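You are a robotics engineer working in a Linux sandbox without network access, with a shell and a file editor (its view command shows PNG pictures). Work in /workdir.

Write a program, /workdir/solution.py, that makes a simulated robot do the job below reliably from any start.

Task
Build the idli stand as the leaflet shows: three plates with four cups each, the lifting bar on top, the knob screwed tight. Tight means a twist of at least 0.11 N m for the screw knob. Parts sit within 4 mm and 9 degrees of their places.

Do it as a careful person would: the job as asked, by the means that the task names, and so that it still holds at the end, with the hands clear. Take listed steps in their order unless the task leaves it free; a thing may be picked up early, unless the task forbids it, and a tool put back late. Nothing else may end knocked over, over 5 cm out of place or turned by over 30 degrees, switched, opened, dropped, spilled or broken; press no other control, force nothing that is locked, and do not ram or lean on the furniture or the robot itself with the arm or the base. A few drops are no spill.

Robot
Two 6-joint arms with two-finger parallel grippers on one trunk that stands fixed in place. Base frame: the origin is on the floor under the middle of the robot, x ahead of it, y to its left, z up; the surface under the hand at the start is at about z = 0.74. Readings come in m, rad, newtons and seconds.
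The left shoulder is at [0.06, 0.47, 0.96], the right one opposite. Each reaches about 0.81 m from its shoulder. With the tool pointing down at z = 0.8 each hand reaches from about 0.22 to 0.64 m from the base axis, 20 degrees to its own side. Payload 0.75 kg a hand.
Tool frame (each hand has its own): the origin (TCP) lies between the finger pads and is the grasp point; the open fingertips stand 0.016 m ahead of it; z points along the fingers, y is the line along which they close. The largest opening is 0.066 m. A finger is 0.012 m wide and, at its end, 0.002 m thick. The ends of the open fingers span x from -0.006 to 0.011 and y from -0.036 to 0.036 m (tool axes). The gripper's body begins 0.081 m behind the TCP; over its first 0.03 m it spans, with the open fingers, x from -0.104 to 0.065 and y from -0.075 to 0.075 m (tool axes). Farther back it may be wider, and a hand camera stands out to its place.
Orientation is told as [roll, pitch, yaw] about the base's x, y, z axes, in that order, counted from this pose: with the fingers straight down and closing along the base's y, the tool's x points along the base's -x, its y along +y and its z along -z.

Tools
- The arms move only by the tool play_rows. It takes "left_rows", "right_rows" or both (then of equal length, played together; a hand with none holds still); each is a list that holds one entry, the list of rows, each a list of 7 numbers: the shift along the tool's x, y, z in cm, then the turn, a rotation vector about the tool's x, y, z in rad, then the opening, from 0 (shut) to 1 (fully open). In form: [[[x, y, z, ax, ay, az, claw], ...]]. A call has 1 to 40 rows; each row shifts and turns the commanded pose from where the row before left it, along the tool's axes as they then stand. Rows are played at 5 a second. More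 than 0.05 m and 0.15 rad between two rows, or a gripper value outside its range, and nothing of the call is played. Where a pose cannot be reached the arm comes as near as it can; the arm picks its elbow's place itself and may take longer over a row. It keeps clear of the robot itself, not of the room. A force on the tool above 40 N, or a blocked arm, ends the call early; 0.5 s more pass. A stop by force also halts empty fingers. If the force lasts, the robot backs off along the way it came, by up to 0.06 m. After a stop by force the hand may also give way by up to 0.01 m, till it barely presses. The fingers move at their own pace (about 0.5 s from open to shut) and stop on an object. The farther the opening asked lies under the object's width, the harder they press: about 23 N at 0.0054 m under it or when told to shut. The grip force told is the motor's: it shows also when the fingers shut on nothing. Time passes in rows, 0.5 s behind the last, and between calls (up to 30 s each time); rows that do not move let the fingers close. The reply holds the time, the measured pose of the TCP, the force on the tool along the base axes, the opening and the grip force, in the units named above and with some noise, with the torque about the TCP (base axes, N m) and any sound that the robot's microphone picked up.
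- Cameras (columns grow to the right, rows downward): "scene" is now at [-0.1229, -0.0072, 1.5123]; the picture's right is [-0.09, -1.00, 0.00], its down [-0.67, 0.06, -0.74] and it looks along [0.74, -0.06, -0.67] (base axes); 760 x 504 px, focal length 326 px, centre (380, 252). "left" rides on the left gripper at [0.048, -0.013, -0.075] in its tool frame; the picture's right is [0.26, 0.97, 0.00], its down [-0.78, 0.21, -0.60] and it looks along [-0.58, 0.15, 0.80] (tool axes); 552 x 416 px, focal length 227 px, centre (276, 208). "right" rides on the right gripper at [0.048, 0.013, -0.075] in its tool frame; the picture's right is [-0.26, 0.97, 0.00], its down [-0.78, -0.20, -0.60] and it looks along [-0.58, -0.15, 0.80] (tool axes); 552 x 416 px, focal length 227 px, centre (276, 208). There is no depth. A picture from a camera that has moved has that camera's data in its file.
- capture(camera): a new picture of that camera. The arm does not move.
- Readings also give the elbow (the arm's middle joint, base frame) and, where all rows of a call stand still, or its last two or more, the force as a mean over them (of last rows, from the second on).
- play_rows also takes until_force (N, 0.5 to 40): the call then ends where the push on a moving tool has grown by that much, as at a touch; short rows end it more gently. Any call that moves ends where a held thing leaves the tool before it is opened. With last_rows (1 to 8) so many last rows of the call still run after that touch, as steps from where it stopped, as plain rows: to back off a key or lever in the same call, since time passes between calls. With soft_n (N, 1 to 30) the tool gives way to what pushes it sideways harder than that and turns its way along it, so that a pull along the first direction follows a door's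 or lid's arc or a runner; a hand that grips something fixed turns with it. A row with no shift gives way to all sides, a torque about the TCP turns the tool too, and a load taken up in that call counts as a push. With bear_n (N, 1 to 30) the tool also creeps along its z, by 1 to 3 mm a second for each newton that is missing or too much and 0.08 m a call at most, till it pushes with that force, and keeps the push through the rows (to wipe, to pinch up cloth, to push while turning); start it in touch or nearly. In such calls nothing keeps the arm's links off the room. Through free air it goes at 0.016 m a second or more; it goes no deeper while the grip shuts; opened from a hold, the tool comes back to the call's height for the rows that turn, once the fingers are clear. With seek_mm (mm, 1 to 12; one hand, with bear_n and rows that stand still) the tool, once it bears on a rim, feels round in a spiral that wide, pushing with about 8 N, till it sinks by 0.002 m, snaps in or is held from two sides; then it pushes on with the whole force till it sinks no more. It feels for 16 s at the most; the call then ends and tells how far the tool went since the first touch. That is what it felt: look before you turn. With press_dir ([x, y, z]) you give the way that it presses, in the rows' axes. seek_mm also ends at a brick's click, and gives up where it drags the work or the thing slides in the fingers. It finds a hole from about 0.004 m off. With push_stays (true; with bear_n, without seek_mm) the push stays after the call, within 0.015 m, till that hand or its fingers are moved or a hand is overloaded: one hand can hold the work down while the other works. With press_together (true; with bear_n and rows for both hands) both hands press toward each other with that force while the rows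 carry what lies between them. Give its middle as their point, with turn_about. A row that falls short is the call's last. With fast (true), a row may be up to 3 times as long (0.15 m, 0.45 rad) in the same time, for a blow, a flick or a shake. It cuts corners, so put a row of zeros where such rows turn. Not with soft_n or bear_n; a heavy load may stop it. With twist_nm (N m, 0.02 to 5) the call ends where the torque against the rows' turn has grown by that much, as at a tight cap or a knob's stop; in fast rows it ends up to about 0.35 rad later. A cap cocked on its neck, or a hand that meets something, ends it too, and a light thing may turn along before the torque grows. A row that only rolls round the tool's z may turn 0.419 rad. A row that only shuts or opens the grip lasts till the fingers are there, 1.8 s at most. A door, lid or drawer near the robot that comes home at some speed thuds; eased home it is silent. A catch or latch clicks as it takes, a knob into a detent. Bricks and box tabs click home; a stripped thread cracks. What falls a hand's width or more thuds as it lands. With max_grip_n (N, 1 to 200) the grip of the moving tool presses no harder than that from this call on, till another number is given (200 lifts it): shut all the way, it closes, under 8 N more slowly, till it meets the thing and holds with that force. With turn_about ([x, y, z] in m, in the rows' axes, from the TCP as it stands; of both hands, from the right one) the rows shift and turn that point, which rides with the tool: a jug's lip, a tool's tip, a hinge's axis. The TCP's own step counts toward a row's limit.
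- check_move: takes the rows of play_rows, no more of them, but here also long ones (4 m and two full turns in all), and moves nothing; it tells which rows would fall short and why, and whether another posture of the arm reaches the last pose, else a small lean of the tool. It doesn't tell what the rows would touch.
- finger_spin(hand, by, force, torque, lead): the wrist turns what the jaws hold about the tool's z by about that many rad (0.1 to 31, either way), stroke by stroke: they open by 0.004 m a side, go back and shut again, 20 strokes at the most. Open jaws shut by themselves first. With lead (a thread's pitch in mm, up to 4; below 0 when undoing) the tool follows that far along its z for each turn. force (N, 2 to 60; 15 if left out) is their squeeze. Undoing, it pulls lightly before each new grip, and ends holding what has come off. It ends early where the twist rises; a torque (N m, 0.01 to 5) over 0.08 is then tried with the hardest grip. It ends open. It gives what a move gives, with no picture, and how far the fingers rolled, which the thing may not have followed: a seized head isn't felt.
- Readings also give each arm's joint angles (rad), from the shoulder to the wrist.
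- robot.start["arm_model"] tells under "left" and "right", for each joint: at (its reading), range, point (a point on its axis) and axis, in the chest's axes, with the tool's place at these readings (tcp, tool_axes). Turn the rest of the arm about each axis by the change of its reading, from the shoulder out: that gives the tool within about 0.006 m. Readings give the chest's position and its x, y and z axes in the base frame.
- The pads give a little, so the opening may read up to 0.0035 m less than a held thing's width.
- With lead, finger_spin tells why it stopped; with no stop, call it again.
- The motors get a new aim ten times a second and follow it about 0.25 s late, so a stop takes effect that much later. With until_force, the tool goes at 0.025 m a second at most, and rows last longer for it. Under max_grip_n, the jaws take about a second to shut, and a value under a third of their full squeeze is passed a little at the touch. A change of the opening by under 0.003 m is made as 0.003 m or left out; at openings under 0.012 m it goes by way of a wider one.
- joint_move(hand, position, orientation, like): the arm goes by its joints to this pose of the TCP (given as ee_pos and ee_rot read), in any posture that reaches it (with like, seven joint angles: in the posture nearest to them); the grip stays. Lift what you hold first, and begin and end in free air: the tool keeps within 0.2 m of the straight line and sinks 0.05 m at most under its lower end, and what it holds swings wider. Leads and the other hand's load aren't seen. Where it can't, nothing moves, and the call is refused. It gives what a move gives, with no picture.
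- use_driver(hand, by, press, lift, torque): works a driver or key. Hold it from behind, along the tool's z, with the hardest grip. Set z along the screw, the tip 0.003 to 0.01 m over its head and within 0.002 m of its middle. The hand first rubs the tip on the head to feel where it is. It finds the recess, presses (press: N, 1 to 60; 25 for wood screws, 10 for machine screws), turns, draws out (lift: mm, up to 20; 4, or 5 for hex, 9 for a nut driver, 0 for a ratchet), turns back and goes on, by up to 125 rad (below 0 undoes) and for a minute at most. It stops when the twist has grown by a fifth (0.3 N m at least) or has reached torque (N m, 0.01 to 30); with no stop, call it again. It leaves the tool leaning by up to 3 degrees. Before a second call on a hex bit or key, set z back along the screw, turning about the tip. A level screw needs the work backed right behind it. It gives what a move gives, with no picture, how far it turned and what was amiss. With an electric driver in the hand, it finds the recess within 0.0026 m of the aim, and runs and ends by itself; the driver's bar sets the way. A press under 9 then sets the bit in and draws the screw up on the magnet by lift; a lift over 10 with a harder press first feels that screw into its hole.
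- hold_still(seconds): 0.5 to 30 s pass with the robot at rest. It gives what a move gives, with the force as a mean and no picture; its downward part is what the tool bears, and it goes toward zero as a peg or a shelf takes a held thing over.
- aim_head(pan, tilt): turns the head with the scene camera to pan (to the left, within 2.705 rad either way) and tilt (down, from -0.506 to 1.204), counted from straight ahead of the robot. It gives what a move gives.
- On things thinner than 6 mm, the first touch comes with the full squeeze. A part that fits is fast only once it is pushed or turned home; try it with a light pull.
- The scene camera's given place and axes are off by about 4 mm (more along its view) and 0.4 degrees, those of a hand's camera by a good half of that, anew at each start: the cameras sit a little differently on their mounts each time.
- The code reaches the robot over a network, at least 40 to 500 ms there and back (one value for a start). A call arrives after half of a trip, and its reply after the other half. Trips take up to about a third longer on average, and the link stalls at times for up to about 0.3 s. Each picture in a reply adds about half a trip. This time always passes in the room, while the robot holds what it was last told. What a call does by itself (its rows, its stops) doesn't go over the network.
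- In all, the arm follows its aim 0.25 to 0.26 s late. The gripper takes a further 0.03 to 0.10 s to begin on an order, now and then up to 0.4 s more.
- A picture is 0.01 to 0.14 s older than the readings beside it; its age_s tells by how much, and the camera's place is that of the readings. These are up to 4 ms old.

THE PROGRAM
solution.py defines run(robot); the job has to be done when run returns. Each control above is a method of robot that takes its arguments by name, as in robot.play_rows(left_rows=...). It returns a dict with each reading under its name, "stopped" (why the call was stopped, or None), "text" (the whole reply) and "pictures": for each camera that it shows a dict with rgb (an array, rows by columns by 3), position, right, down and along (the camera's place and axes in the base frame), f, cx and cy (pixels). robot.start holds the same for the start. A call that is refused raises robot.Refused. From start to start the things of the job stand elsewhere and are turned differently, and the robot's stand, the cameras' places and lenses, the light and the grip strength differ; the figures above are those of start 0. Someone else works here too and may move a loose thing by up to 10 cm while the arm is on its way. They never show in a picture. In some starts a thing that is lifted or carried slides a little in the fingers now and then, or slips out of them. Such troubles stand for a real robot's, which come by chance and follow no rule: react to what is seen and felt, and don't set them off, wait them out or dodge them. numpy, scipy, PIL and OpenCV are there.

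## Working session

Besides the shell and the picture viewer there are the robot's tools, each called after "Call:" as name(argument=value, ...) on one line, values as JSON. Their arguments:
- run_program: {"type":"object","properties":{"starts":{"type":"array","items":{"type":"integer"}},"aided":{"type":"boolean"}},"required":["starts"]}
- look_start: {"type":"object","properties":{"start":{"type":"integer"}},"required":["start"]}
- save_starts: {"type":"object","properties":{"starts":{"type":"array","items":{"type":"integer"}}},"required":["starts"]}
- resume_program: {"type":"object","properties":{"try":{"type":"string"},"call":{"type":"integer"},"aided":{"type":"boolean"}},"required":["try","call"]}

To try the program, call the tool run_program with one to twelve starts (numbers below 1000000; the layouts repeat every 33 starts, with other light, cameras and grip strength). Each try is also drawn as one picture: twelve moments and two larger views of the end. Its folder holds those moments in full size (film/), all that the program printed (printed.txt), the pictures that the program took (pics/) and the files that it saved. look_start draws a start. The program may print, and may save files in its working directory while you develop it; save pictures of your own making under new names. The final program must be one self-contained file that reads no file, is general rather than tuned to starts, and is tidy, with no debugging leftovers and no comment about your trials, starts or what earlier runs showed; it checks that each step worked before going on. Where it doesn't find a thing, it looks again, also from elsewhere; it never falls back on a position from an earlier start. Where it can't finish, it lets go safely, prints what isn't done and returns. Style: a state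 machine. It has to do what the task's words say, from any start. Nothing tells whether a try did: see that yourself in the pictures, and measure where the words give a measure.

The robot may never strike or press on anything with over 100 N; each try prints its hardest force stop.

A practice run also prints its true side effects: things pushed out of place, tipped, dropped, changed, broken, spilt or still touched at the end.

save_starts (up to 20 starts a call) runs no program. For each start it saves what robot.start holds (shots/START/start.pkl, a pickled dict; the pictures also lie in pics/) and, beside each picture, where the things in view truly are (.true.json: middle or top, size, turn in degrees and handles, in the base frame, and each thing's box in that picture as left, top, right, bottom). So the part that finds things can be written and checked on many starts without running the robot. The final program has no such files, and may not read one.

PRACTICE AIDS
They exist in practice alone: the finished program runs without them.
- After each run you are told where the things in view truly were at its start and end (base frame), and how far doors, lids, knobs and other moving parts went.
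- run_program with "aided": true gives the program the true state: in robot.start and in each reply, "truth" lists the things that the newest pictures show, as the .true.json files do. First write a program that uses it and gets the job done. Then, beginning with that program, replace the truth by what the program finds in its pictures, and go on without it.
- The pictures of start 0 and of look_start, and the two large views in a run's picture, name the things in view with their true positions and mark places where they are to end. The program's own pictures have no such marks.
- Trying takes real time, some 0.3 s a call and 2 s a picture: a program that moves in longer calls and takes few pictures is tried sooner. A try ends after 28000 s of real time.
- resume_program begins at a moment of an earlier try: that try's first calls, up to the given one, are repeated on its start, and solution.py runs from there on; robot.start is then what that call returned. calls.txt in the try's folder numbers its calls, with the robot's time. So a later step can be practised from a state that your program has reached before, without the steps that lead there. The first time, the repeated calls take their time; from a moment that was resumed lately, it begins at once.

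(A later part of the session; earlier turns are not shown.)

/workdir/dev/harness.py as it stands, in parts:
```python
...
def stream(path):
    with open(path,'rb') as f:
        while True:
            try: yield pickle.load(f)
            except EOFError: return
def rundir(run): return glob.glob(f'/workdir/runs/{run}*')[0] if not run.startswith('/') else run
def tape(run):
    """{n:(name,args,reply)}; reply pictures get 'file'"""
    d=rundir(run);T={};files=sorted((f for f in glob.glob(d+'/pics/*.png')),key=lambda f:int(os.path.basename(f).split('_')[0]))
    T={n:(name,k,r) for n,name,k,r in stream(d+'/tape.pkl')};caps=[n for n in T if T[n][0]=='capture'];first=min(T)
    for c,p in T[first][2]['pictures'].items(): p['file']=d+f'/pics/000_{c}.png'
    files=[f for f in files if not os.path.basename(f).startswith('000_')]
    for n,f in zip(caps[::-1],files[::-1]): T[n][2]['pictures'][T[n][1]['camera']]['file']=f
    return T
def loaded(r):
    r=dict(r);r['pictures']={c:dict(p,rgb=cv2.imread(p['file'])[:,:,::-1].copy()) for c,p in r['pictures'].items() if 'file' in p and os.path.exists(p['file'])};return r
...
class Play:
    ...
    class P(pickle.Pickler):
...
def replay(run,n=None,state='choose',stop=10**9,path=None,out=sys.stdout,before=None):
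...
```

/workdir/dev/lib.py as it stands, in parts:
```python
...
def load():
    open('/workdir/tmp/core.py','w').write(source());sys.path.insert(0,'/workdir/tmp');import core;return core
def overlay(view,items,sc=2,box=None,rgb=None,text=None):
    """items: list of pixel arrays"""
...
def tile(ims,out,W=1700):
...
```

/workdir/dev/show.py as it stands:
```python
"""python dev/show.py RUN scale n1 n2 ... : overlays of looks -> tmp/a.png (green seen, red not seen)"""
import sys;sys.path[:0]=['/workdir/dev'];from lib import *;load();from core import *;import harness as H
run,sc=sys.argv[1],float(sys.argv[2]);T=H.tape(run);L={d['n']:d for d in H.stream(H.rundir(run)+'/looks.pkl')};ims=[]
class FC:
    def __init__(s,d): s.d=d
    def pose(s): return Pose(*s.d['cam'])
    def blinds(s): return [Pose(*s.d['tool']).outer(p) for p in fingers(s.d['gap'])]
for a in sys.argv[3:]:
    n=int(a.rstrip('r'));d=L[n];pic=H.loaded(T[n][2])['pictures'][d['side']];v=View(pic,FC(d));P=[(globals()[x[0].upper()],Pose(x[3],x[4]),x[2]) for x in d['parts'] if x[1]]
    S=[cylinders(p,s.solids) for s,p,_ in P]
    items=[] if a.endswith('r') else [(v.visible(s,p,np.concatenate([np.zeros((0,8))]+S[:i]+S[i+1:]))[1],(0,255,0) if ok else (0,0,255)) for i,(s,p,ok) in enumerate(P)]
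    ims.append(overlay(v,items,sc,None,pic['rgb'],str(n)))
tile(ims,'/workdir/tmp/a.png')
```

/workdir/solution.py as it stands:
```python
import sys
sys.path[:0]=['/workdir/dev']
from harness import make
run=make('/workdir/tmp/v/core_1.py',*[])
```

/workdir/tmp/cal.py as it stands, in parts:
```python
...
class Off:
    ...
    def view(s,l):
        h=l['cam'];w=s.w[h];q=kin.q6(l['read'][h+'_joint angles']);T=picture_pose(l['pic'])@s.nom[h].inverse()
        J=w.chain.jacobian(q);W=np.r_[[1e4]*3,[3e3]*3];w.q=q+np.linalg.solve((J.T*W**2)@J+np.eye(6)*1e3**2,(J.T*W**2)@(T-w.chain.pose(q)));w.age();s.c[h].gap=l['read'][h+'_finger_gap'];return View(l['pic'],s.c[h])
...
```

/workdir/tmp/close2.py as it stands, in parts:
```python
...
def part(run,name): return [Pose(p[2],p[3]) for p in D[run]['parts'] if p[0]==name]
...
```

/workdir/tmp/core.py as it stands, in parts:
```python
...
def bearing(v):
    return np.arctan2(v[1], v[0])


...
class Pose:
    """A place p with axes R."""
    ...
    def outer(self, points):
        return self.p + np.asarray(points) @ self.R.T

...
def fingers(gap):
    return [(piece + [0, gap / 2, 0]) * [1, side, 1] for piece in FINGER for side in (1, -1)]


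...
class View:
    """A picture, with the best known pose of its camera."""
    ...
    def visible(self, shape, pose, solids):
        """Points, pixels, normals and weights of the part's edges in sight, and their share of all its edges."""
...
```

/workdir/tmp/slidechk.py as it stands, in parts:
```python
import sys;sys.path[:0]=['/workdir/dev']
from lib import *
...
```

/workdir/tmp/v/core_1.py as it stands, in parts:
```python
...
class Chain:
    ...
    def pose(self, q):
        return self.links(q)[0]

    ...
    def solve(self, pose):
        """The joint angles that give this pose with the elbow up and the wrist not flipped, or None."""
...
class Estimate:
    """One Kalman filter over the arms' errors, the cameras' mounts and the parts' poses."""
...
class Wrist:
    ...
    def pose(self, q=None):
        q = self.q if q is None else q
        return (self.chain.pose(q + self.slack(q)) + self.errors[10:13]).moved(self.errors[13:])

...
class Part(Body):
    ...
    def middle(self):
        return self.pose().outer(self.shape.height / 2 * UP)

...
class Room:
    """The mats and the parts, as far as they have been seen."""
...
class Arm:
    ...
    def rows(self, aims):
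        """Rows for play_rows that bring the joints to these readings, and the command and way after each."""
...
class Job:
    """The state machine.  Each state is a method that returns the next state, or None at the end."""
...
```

```bash
cd /workdir; cat > tmp/nis.py <<'E'
import sys,io;sys.path[:0]=['/workdir/dev']
import harness as H,numpy as np
run=sys.argv[1];out=io.StringIO()
def before(C,job):
    old=C.Estimate.correct;R=[]
    def correct(s,rows,values,limit):
        cross=s.covariance@rows.T;nis=values@np.linalg.solve(rows@cross+np.eye(len(values)),values);R.append((len(values),nis));return old(s,rows,values,limit)
    C.Estimate.correct=correct;oa=C.Room.accept;A=[]
    def accept(room,part,fit,view):
        R.clear();d=np.linalg.norm(part.pose().p-view.pose.p);oa(room,part,fit,view);A.append(f"{part.shape.name[0]}{room.parts.index(part)}@{d*100:.0f}:{R[0][1]:.0f}"+('!' if len(R)>1 else ''))
    C.Room.accept=accept;ol=C.Job.look
    def look(s):
        A.clear();r=ol(s);E=[]
        for t in s.robot.truth or []:
            c=np.array(t['centre']);P=[p for p in s.room.parts if p.known and p.shape.name in t['name'] and np.linalg.norm(p.middle()-c)<.03]
            if P: E.append(P[0].middle()-c)
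        E=np.array(E)*1e3;m=np.median(E,0)
        print(s.robot.n,s.arm.side[0],' '.join(A),'| off',np.round(m,1),'res',np.round(np.sort(np.linalg.norm(E-m,axis=1))[[len(E)//2,-2,-1]],1));return r
    C.Job.look=look
C,job=H.replay(run,path=sys.argv[2] if len(sys.argv)>2 else None,out=out,before=before)
for a in(job.left,job.right): print(a.wrist.errors[:6]/C.DEG,a.wrist.errors[6:10],a.wrist.errors[10:13]*1e3,(a.camera.local-a.mount)*np.repeat([1e3,57.3],3))
E
python tmp/nis.py 013_start10 /workdir/tmp/v/core_1.py
```

```text
7 l p2@29:1 p1@35:2 p3@38:1 k5@29:3 | off [ 0.4 -1.5 -0.2] res [2.5 6.2 6.8]
9 l p1@27:4 k5@28:12 | off [ 0.2 -1.4 -0.2] res [2.6 6.  6.4]
11 l p2@25:2 p1@30:2 p3@31:1 | off [ 0.2 -1.3 -0.2] res [2.7 6.1 6.4]
13 l p2@32:2 p1@37:1 p3@42:1 | off [-0.  -1.  -0.3] res [2.7 6.  6.4]
15 l p2@37:2 p1@41:2 s0@43:4 k5@30:6 | off [ 0.3 -0.5 -0.3] res [3.  6.7 6.9]
18 r c10@25:1 c6@27:50! c8@28:2 c15@29:8 c12@29:19 c11@31:22 c14@36:9 c13@38:2 | off [-1.  -1.8  0. ] res [2.1 6.1 9.4]
20 r c9@26:1 c7@28:8 c16@29:13 c10@29:45! c6@31:49! c15@31:20 c8@33:28 c11@36:8 | off [-0.4 -2.3 -0.1] res [ 1.7  4.4 19.9]
22 r s0@40:7 c7@25:2 c6@28:57! c8@28:18 c10@28:3 c12@32:12 c13@41:11 | off [-0.5 -2.2 -0.2] res [1.8 4.5 5.7]
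24 r c14@25:3 c13@29:1 | off [-0.3 -2.2 -0.2] res [1.8 4.6 5.6]
26 r c12@33:8 c13@35:9 | off [-0.1 -2.2 -0.2] res [1.6 4.8 5.6]
29 l b4@21:8 s0@42:2 k5@26:5 | off [-0.2 -2.2 -0.2] res [1.5 4.8 5.6]
34 l p1@25:1 p3@29:2 c17@21:0 | off [ 0.1 -2.1 -0.3] res [1.  4.3 5.4]
37 r s0@46:3 c9@26:21 c7@27:8 c6@29:159! c16@30:14 c10@31:11 c8@33:3 c15@34:14 c12@37:2 c11@39:2 | off [ 0.2 -2.2 -0.3] res [1.  3.2 3.2]
39 r c8@21:3 c17@21:541! c12@23:7 c14@28:7 | off [ 0.2 -2.2 -0.3] res [1.  3.2 3.3]
41 r s0@17:12 p1@31:20 c14@28:23 c12@29:57! c13@40:8 | off [ 1.1 -2.1 -0.2] res [1.  3.2 4.6]
48 r s0@17:7 c6@28:15 c8@30:5 c7@34:10 c14@39:3 c12@41:25 c9@41:6 | off [ 0.6 -1.8 -0.2] res [1.  3.1 7.3]
51 r s0@26:14 k5@42:13 | off [ 0.6 -1.8 -0.1] res [1.1 3.1 6.8]
53 r s0@26:8 c6@27:2 c8@31:3 c12@40:15 k5@38:19 | off [ 0.6 -1.9 -0.1] res [1.1 2.9 3.2]
56 l s0@27:8 c6@33:17 c8@36:3 c7@37:21 k5@32:6 | off [ 0.4 -1.7 -0. ] res [1.2 3.2 3.3]
58 l s0@26:4 c8@37:6 c6@37:2 c14@40:3 | off [ 0.4 -1.7 -0. ] res [1.2 3.3 3.3]
61 r c8@25:21 c12@27:14 c14@31:4 c11@34:7 | off [ 0.3 -1.6 -0. ] res [1.1 3.4 3.4]
63 r s0@27:35 c8@20:41! c17@20:58! c12@24:5 c14@28:3 | off [ 0.2 -1.5 -0. ] res [1.2 3.5 3.8]
66 l p1@16:2 k5@25:1 | off [ 0.2 -1.4 -0. ] res [1.2 3.4 3.8]
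70 l p1@10:0 s0@41:5 | off [ 0.2 -1.4 -0. ] res [1.2 3.5 3.8]
72 l p1@10:0 | off [ 0.2 -1.3 -0. ] res [1.2 3.5 3.8]
80 l p1@10:0 | off [ 0.2 -1.3 -0. ] res [1.2 3.5 3.8]
90 l s0@17:20 p1@17:11 c8@29:47! c6@30:8 c12@36:17 c7@37:3 | off [ 0.1 -1.5  0.1] res [1.  3.5 3.5]
93 r p1@30:3 c8@26:19 c10@27:4 c12@28:6 c14@33:5 c11@34:22 | off [ 0.2 -1.4  0.1] res [1.1 3.4 3.5]
95 r c8@20:3 c17@20:64! c12@22:3 c14@26:3 c13@30:1 | off [ 0.2 -1.4  0.1] res [1.1 3.4 3.5]
97 r p1@27:4 s0@28:4 c8@15:18 c7@16:10 c6@17:2 | off [ 0.4 -1.4  0.1] res [1.1 3.2 3.3]
101 r p1@24:2 c6@11:0 c8@14:21 | off [ 0.4 -1.4  0.1] res [1.2 3.2 3.3]
carry: the cup cannot be placed as it is held
[ 0.117  0.047  0.148  0.562  0.429 -0.835] [-0.     0.001  0.003  0.002] [7.748 1.154 2.094] [0.544 0.276 0.177 0.033 0.02  0.001]
[ 0.674  0.09  -0.525 -2.736  1.418  0.209] [-0.     0.001  0.005  0.003] [ 2.278  2.39  -1.625] [-0.874 -0.662  1.656  0.107  0.13   0.005]
```

```bash
cd /workdir; python dev/show.py 013_start10 1.5 37 39 70 72 90 101
```

```text
(no output)
```

View /workdir/tmp/a.png

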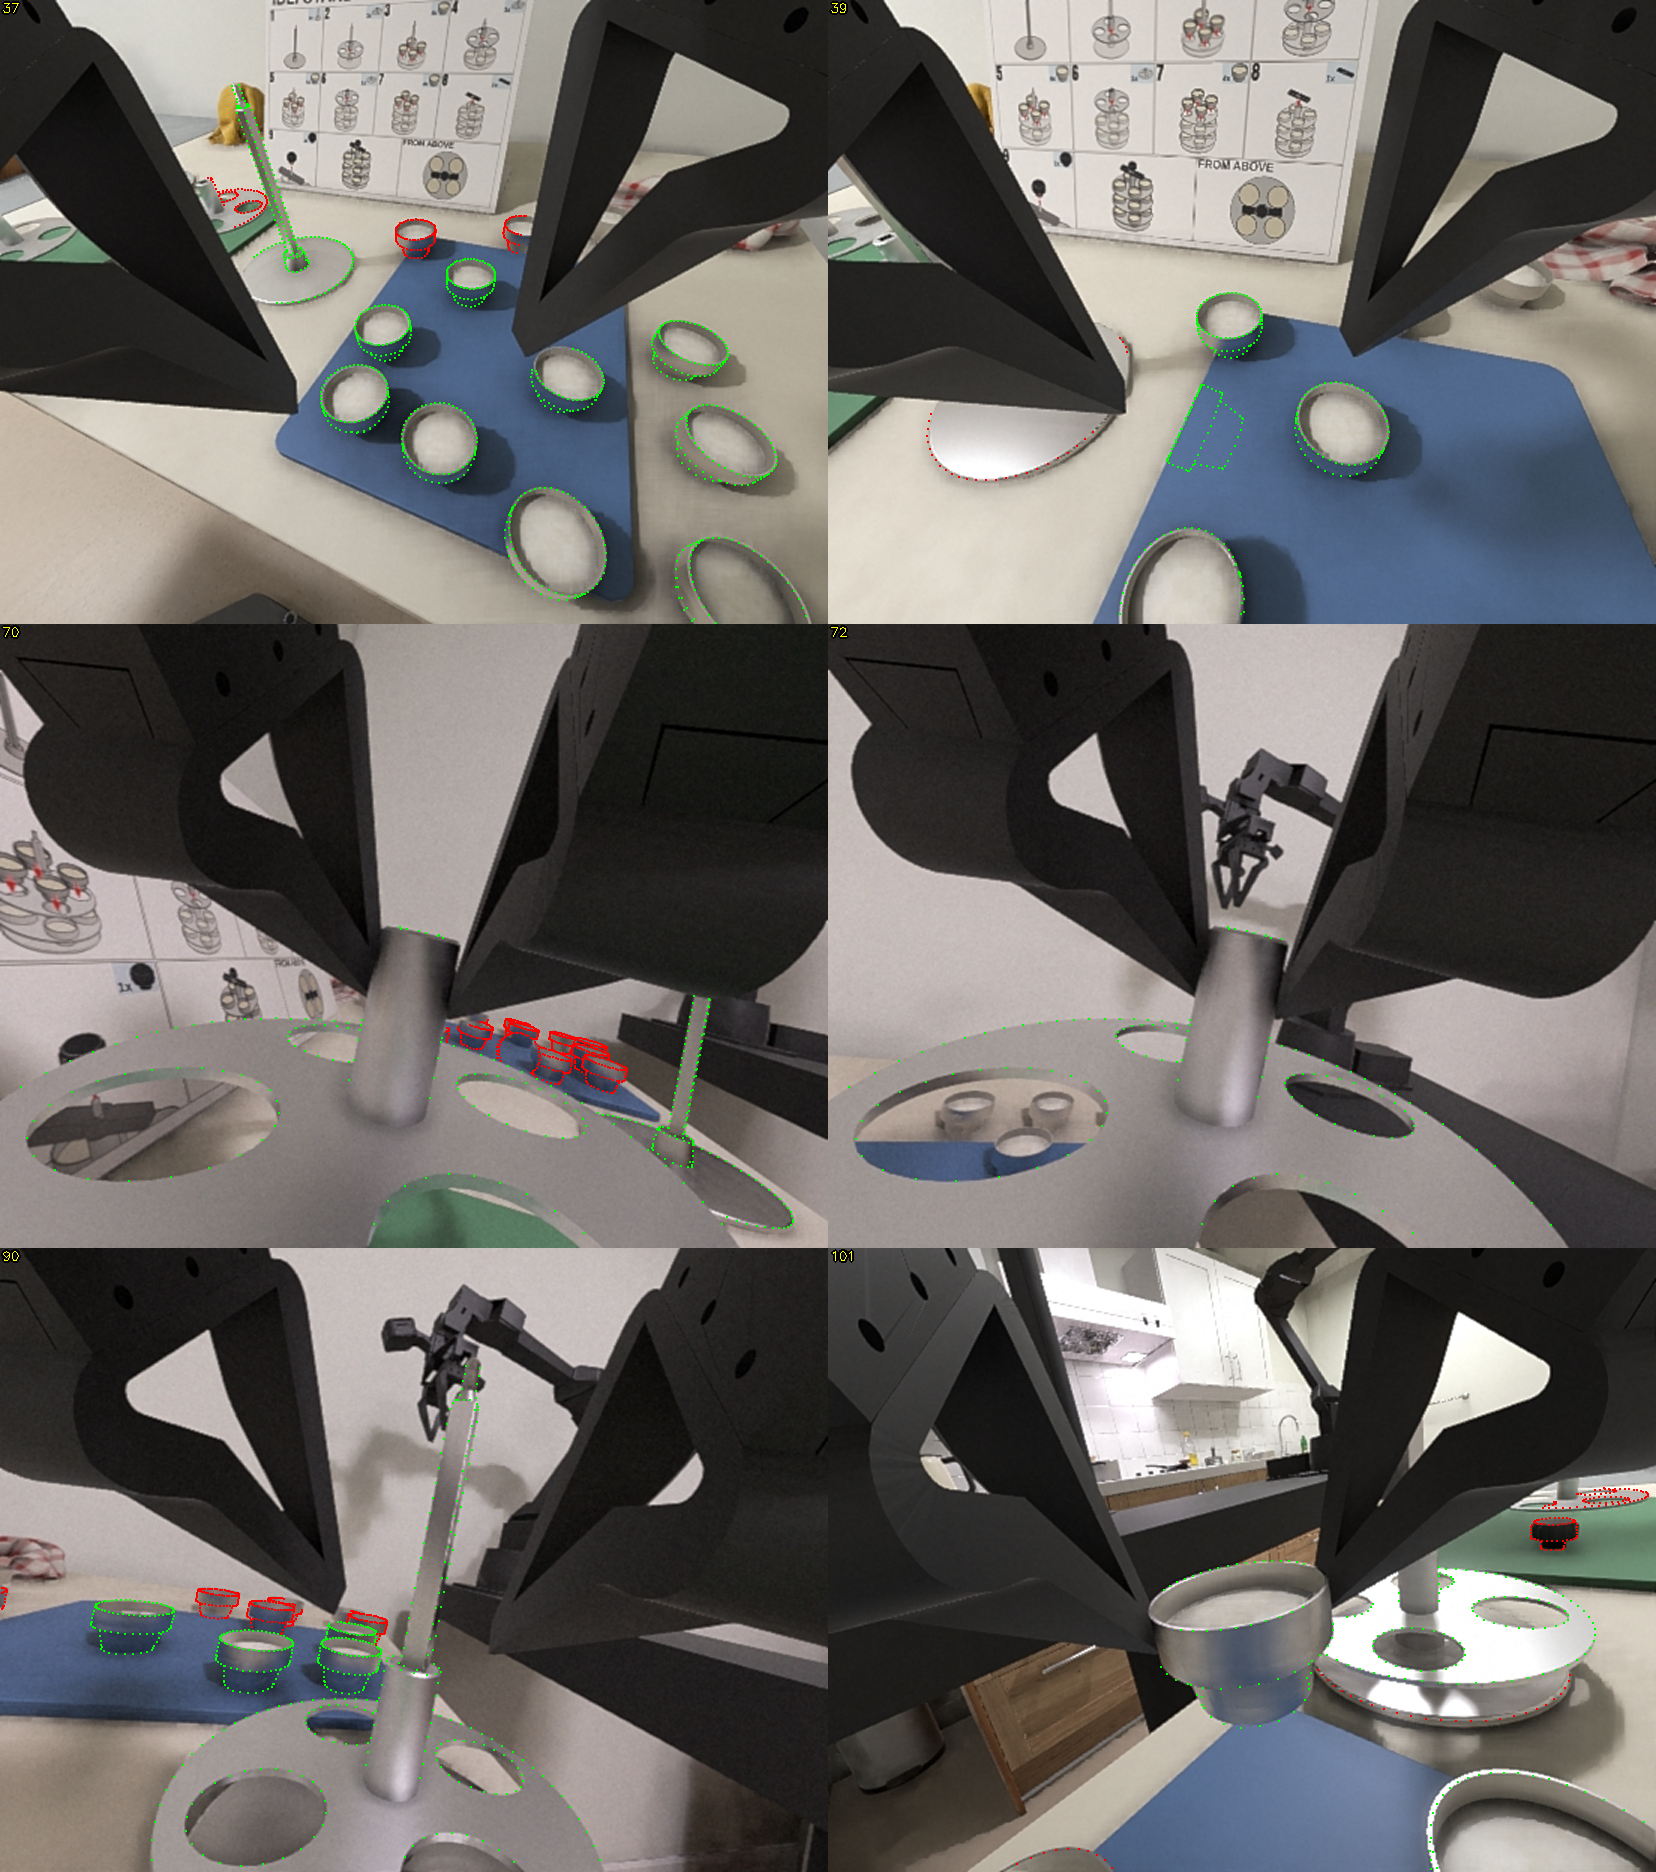

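```bash
cd /workdir; cat > tmp/cupfit.py <<'E'
import sys;sys.path[:0]=['/workdir/dev'];from lib import *;load();from core import *;import harness as H
class FC:
    def __init__(s,d): s.d=d
    def pose(s): return Pose(*s.d['cam'])
    def blinds(s): return [Pose(*s.d['tool']).outer(p) for p in fingers(s.d['gap'])]
def get(run,n,i):
    T=H.tape(run);d={d['n']:d for d in H.stream(H.rundir(run)+'/looks.pkl')}[n];pic=H.loaded(T[n][2])['pictures'][d['side']];x=d['parts'][i];return View(pic,FC(d)),Pose(x[3],x[4]),pic['rgb']
if __name__=='__main__':
  ims=[]
  for run,n,i in(('013_start10',101,6),('013_start3',78,7),('013_start3',82,7),('013_start3',101,10),('013_start10',97,6),('013_start3',106,10)):
    v,p,rgb=get(run,n,i);u=v.visible(CUP,p,np.zeros((0,8)))[1];ims.append(overlay(v,[(u,(0,0,255))],3.6,'fit',rgb,str(n)))
  tile(ims,'/workdir/tmp/a.png')
E
python tmp/cupfit.py; python - <<'E'
import sys;sys.path[:0]=['/workdir/dev'];from lib import *;load();from core import *;import harness as H
for run,ns in(('013_start3',(29,36,39,46,71,82,106)),('013_start10',(41,48,58,90,97))):
    L={d['n']:d for d in H.stream(H.rundir(run)+'/looks.pkl')}
    for n in ns:
        d=L[n];t=[x for x in d['truth'] if 'stand' in x['name']];print(run,n,'truth',[x['yaw']%90 for x in t],'est %.1f'%(Pose(R=d['parts'][0][4]).yaw/DEG%90),'tool %.1f'%(bearing(d['tool'][1][:,1])/DEG%90),[(x['yaw']%90) for x in d['truth'] if 'plate' in x['name'] and x['centre'][2]>.785],[round(Pose(R=p[4]).yaw/DEG%90,1) for p in d['parts'][1:4] if p[3][2]>.76])
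for run in('013_start3','013_start10'):
    T=H.tape(run)
    for n in range(44,72) if run[-1]=='3' else range(64,90):
        r=T[n][2]
        if 'left_ft_force' in r and T[n][0]=='play_rows' and 'left_rows' in T[n][1]: print(n,r['left_wrist_torque'],r['left_ft_force'],end='; ')
    print()
E
```

```text
013_start3 29 truth [76.0] est 82.9 tool 81.1 [] []
013_start3 36 truth [56.0] est 63.0 tool 60.4 [] []
013_start3 39 truth [56.0] est 62.7 tool 5.4 [] []
013_start3 46 truth [56.0] est 60.8 tool 85.5 [] []
013_start3 71 truth [59.0] est 57.0 tool 32.6 [53.0] [np.float64(53.2)]
013_start3 82 truth [59.0] est 57.0 tool 83.2 [53.0] [np.float64(53.2)]
013_start3 106 truth [59.0] est 58.5 tool 39.9 [55.0] [np.float64(55.1)]
013_start10 41 truth [1.0] est 88.2 tool 89.2 [] []
013_start10 48 truth [52.0] est 50.4 tool 51.8 [] []
013_start10 58 truth [52.0] est 50.8 tool 86.6 [] []
013_start10 90 truth [58.0] est 55.6 tool 63.3 [60.0] [np.float64(59.6)]
013_start10 97 truth [58.0] est 55.7 tool 54.3 [60.0] [np.float64(59.5)]
45 [-0.01, -0.11, 0.08] [-3.7, 3.2, 0.1]; 47 [0.05, -0.1, 0.07] [-5.6, -0.3, 1.3]; 49 [-0.03, 0.1, -0.11] [-5.0, 2.6, 2.5]; 50 [0.07, 0.03, 0.06] [-6.7, 1.8, 2.2]; 51 [-0.03, -0.05, 0.06] [1.6, -0.1, -4.4]; 53 [0.02, 0.09, -0.13] [1.5, 0.3, 0.4]; 55 [0.03, 0.1, -0.1] [-0.1, 0.0, 0.9]; 56 [0.02, 0.11, -0.06] [-0.7, 0.7, 0.3]; 57 [-0.06, -0.06, 0.08] [-6.7, 5.2, -2.6]; 58 [-0.07, -0.01, 0.08] [5.1, -4.2, -2.5]; 59 [-0.05, 0.03, 0.02] [6.9, -5.8, -1.8]; 60 [0.07, 0.06, -0.13] [1.6, -1.3, -0.1]; 61 [0.24, 0.14, -0.18] [1.7, 2.1, 6.2]; 62 [0.1, 0.19, -0.16] [3.8, -3.7, 0.8]; 63 [0.05, 0.0, 0.07] [-7.4, 5.7, 3.7]; 64 [0.21, 0.18, -0.31] [4.8, -2.7, -0.7]; 65 [-0.02, 0.01, 0.2] [-7.5, 5.3, -2.1]; 66 [0.13, 0.06, -0.08] [-8.0, 7.9, 1.4]; 67 [0.05, 0.29, -0.04] [-4.1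, 5.2, 9.4]; 68 [0.2, 0.2, 0.05] [-12.0, 13.7, 12.5]; 69 [0.01, 0.11, -0.05] [-5.7, 5.2, 2.6]; 70 [-0.06, -0.08, 0.13] [-0.6, 1.1, -1.5]; 
65 [0.02, 0.09, -0.07] [-8.3, 2.3, 1.0]; 67 [0.04, 0.03, -0.08] [-8.3, 2.7, 2.0]; 68 [-0.06, -0.06, 0.06] [-9.9, 2.3, 2.8]; 69 [0.05, -0.03, 0.02] [1.1, 0.4, -5.0]; 71 [0.1, 0.03, -0.09] [1.8, -0.3, 0.8]; 73 [-0.07, 0.02, 0.01] [-2.9, 2.4, -1.2]; 74 [-0.01, 0.1, -0.08] [6.8, -5.8, -0.4]; 75 [-0.04, -0.04, 0.12] [-0.1, -0.2, -4.0]; 76 [-0.02, 0.03, 0.02] [-5.6, 4.4, -1.8]; 77 [-0.08, -0.02, 0.07] [-5.1, 3.8, -1.9]; 78 [0.11, -0.02, -0.11] [2.3, -0.3, 2.4]; 79 [-0.01, 0.03, -0.03] [3.1, -2.5, -3.0]; 81 [-0.01, -0.03, 0.02] [-5.4, 4.9, -1.2]; 82 [-0.04, 0.05, -0.02] [-2.4, 1.6, 0.3]; 83 [0.11, 0.03, -0.12] [1.0, -1.8, -0.1]; 84 [0.18, 0.13, -0.12] [2.1, 0.8, 3.7]; 85 [0.12, 0.1, -0.21] [7.6, -4.7, -1.6]; 86 [-0.11, 0.06, -0.01] [-9.0, 5.3, 2.1]; 87 [0.11, 0.15, -0.07] [-8.1, 7.0, 4.2]; 88 [0.01, -0.02, -0.04] [0.7, 0.3, 0.1]; 89 [0.01, -0.05, 0.1] [5.8, -5.3, -2.3]; 
```

View /workdir/tmp/a.png

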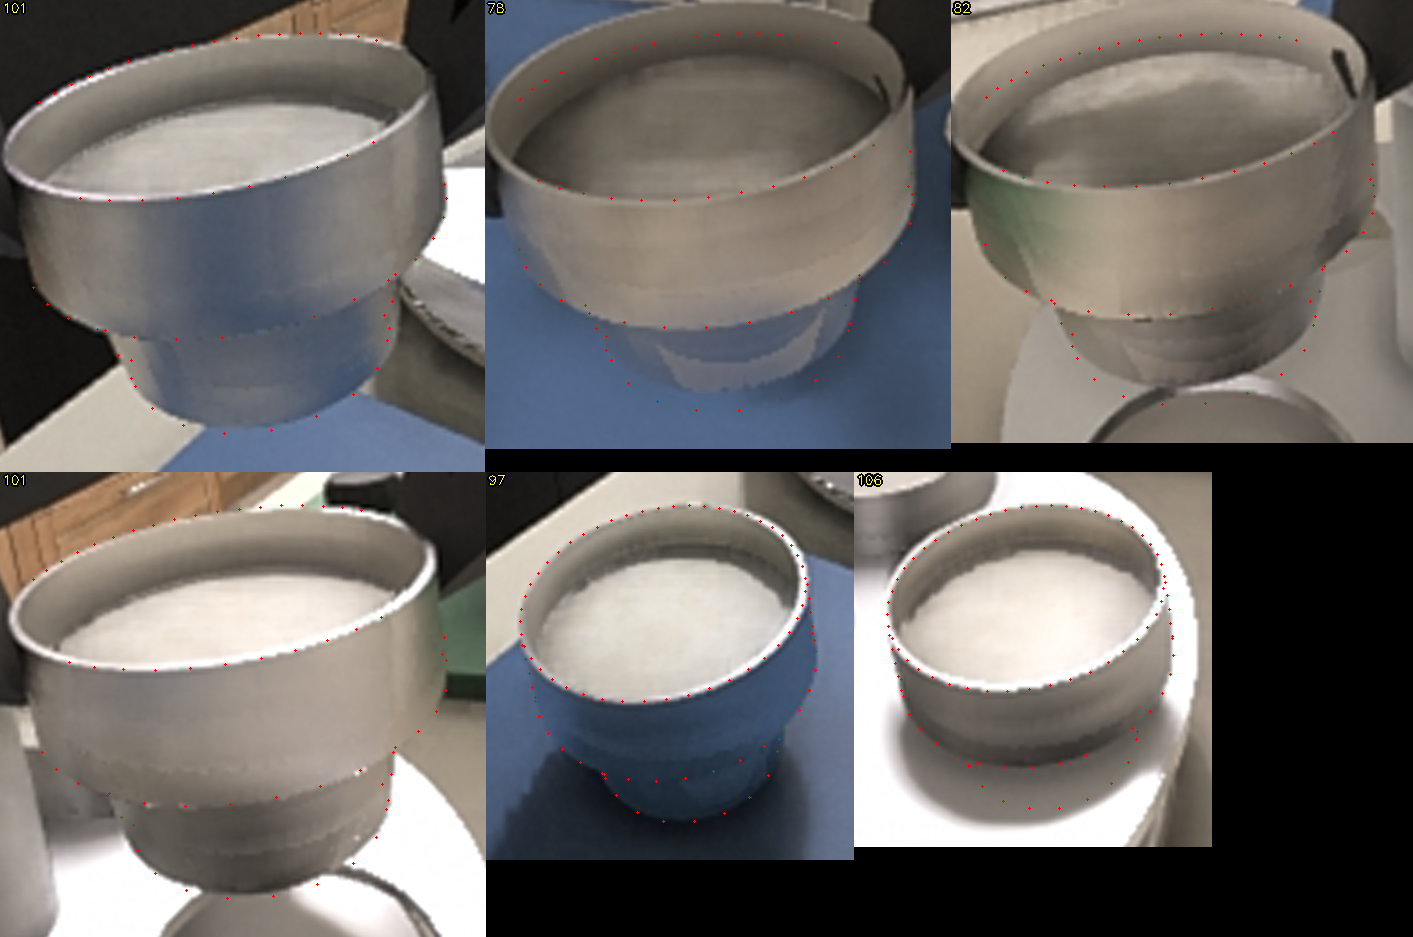

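```bash
cd /workdir && ls -la . src dev tmp | head -150 && wc -l src/*.py
```

```text
.:
total 44
drwxr-xr-x  9 agent agent 4096 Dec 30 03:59 .
drwxr-xr-x 22 root  root  4096 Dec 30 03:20 ..
drwxr-xr-x  3 agent agent 4096 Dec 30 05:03 dev
drwxr-xr-x  2 agent agent 4096 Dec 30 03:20 pics
drwxr-xr-x 30 agent agent 4096 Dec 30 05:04 runs
drwxr-xr-x 34 agent agent 4096 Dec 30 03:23 shots
-rw-r--r--  1 agent agent  107 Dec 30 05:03 solution.py
drwxr-xr-x  2 agent agent 4096 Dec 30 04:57 src
drwxr-xr-x  3 agent agent 4096 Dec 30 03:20 start0
drwxr-xr-x  4 agent agent 4096 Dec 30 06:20 tmp

dev:
total 68
drwxr-xr-x 3 agent agent 4096 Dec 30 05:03 .
drwxr-xr-x 9 agent agent 4096 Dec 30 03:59 ..
drwxr-xr-x 2 agent agent 4096 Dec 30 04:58 __pycache__
-rw-r--r-- 1 agent agent  530 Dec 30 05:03 ed.py
-rw-r--r-- 1 agent agent 2066 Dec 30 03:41 ex.py
-rw-r--r-- 1 agent agent 5317 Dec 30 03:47 fit0.py
-rw-r--r-- 1 agent agent 7257 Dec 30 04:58 harness.py
-rw-r--r-- 1 agent agent 2123 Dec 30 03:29 kin.py
-rw-r--r-- 1 agent agent 1769 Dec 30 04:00 lib.py
-rw-r--r-- 1 agent agent  704 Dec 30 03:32 mont.py
-rw-r--r-- 1 agent agent  982 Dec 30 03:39 plot.py
-rw-r--r-- 1 agent agent 1503 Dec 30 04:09 rec.py
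-rw-r--r-- 1 agent agent  995 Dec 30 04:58 show.py
-rw-r--r-- 1 agent agent  569 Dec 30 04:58 stub.py
-rw-r--r-- 1 agent agent  896 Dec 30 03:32 zoom.py

src:
total 100
drwxr-xr-x 2 agent agent  4096 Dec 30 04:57 .
drwxr-xr-x 9 agent agent  4096 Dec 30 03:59 ..
-rw-r--r-- 1 agent agent  6132 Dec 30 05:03 a_base.py
-rw-r--r-- 1 agent agent  7214 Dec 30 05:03 b_shapes.py
-rw-r--r-- 1 agent agent 10180 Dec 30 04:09 c_vision.py
-rw-r--r-- 1 agent agent  6637 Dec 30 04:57 d_estimate.py
-rw-r--r-- 1 agent agent  5972 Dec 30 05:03 e_room.py
-rw-r--r-- 1 agent agent 15973 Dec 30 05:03 f_arm.py
-rw-r--r-- 1 agent agent  8621 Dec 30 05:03 g_plan.py
-rw-r--r-- 1 agent agent 16961 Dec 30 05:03 h_job.py

tmp:
total 47920
drwxr-xr-x 4 agent agent     4096 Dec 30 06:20 .
drwxr-xr-x 9 agent agent     4096 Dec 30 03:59 ..
drwxr-xr-x 2 agent agent     4096 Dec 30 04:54 __pycache__
-rw-r--r-- 1 agent agent  1030816 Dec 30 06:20 a.png
-rw-r--r-- 1 agent agent  1934136 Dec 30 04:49 b.png
-rw-r--r-- 1 agent agent      829 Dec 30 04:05 body.py
-rw-r--r-- 1 agent agent      528 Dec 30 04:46 bug.py
-rw-r--r-- 1 agent agent  1085274 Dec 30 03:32 c.png
-rw-r--r-- 1 agent agent     3687 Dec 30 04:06 cal.py
-rw-r--r-- 1 agent agent 34499247 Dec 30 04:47 close.pkl
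-rw-r--r-- 1 agent agent      846 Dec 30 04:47 close.py
-rw-r--r-- 1 agent agent     1040 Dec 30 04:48 close2.py
-rw-r--r-- 1 agent agent     2595 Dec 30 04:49 close3.py
-rw-r--r-- 1 agent agent    77695 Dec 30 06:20 core.py
-rw-r--r-- 1 agent agent      816 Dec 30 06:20 cupfit.py
-rw-r--r-- 1 agent agent     1645 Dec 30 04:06 det.py
-rw-r--r-- 1 agent agent      665 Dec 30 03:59 dims.py
-rw-r--r-- 1 agent agent      959 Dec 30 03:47 e1.py
-rw-r--r-- 1 agent agent     1733 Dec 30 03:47 e2.py
-rw-r--r-- 1 agent agent   108055 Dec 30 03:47 err.pkl
-rw-r--r-- 1 agent agent     2042 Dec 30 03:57 fing.py
-rw-r--r-- 1 agent agent     1677 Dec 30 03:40 g1.py
-rw-r--r-- 1 agent agent     1800 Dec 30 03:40 g2.py
-rw-r--r-- 1 agent agent      658 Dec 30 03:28 kin0.py
-rw-r--r-- 1 agent agent  1752439 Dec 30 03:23 l.png
-rw-r--r-- 1 agent agent  2142944 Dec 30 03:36 m0.png
-rw-r--r-- 1 agent agent  3569991 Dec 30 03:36 m1.png
-rw-r--r-- 1 agent agent     2781 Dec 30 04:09 meas.py
-rw-r--r-- 1 agent agent     1418 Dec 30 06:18 nis.py
-rw-r--r-- 1 agent agent    14702 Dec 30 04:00 poses12.pkl
-rw-r--r-- 1 agent agent    14702 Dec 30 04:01 poses23.pkl
-rw-r--r-- 1 agent agent     1138 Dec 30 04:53 probe.py
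-rw-r--r-- 1 agent agent      899 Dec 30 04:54 probe2.py
-rw-r--r-- 1 agent agent     3890 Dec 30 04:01 prof.py
-rw-r--r-- 1 agent agent  2577225 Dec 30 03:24 r.png
-rw-r--r-- 1 agent agent     1254 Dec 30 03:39 servo.py
-rw-r--r-- 1 agent agent      877 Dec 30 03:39 servo2.py
-rw-r--r-- 1 agent agent   109684 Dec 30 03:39 servoD.pkl
-rw-r--r-- 1 agent agent     1389 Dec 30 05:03 slidechk.py
-rw-r--r-- 1 agent agent      895 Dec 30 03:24 stat.py
-rw-r--r-- 1 agent agent      867 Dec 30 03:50 stat2.py
-rw-r--r-- 1 agent agent      894 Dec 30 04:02 tri.py
-rw-r--r-- 1 agent agent     3037 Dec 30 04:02 tri2.py
drwxr-xr-x 3 agent agent     4096 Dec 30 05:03 v
  185 src/a_base.py
  127 src/b_shapes.py
  169 src/c_vision.py
  161 src/d_estimate.py
  110 src/e_room.py
  287 src/f_arm.py
  175 src/g_plan.py
  357 src/h_job.py
 1571 total
```

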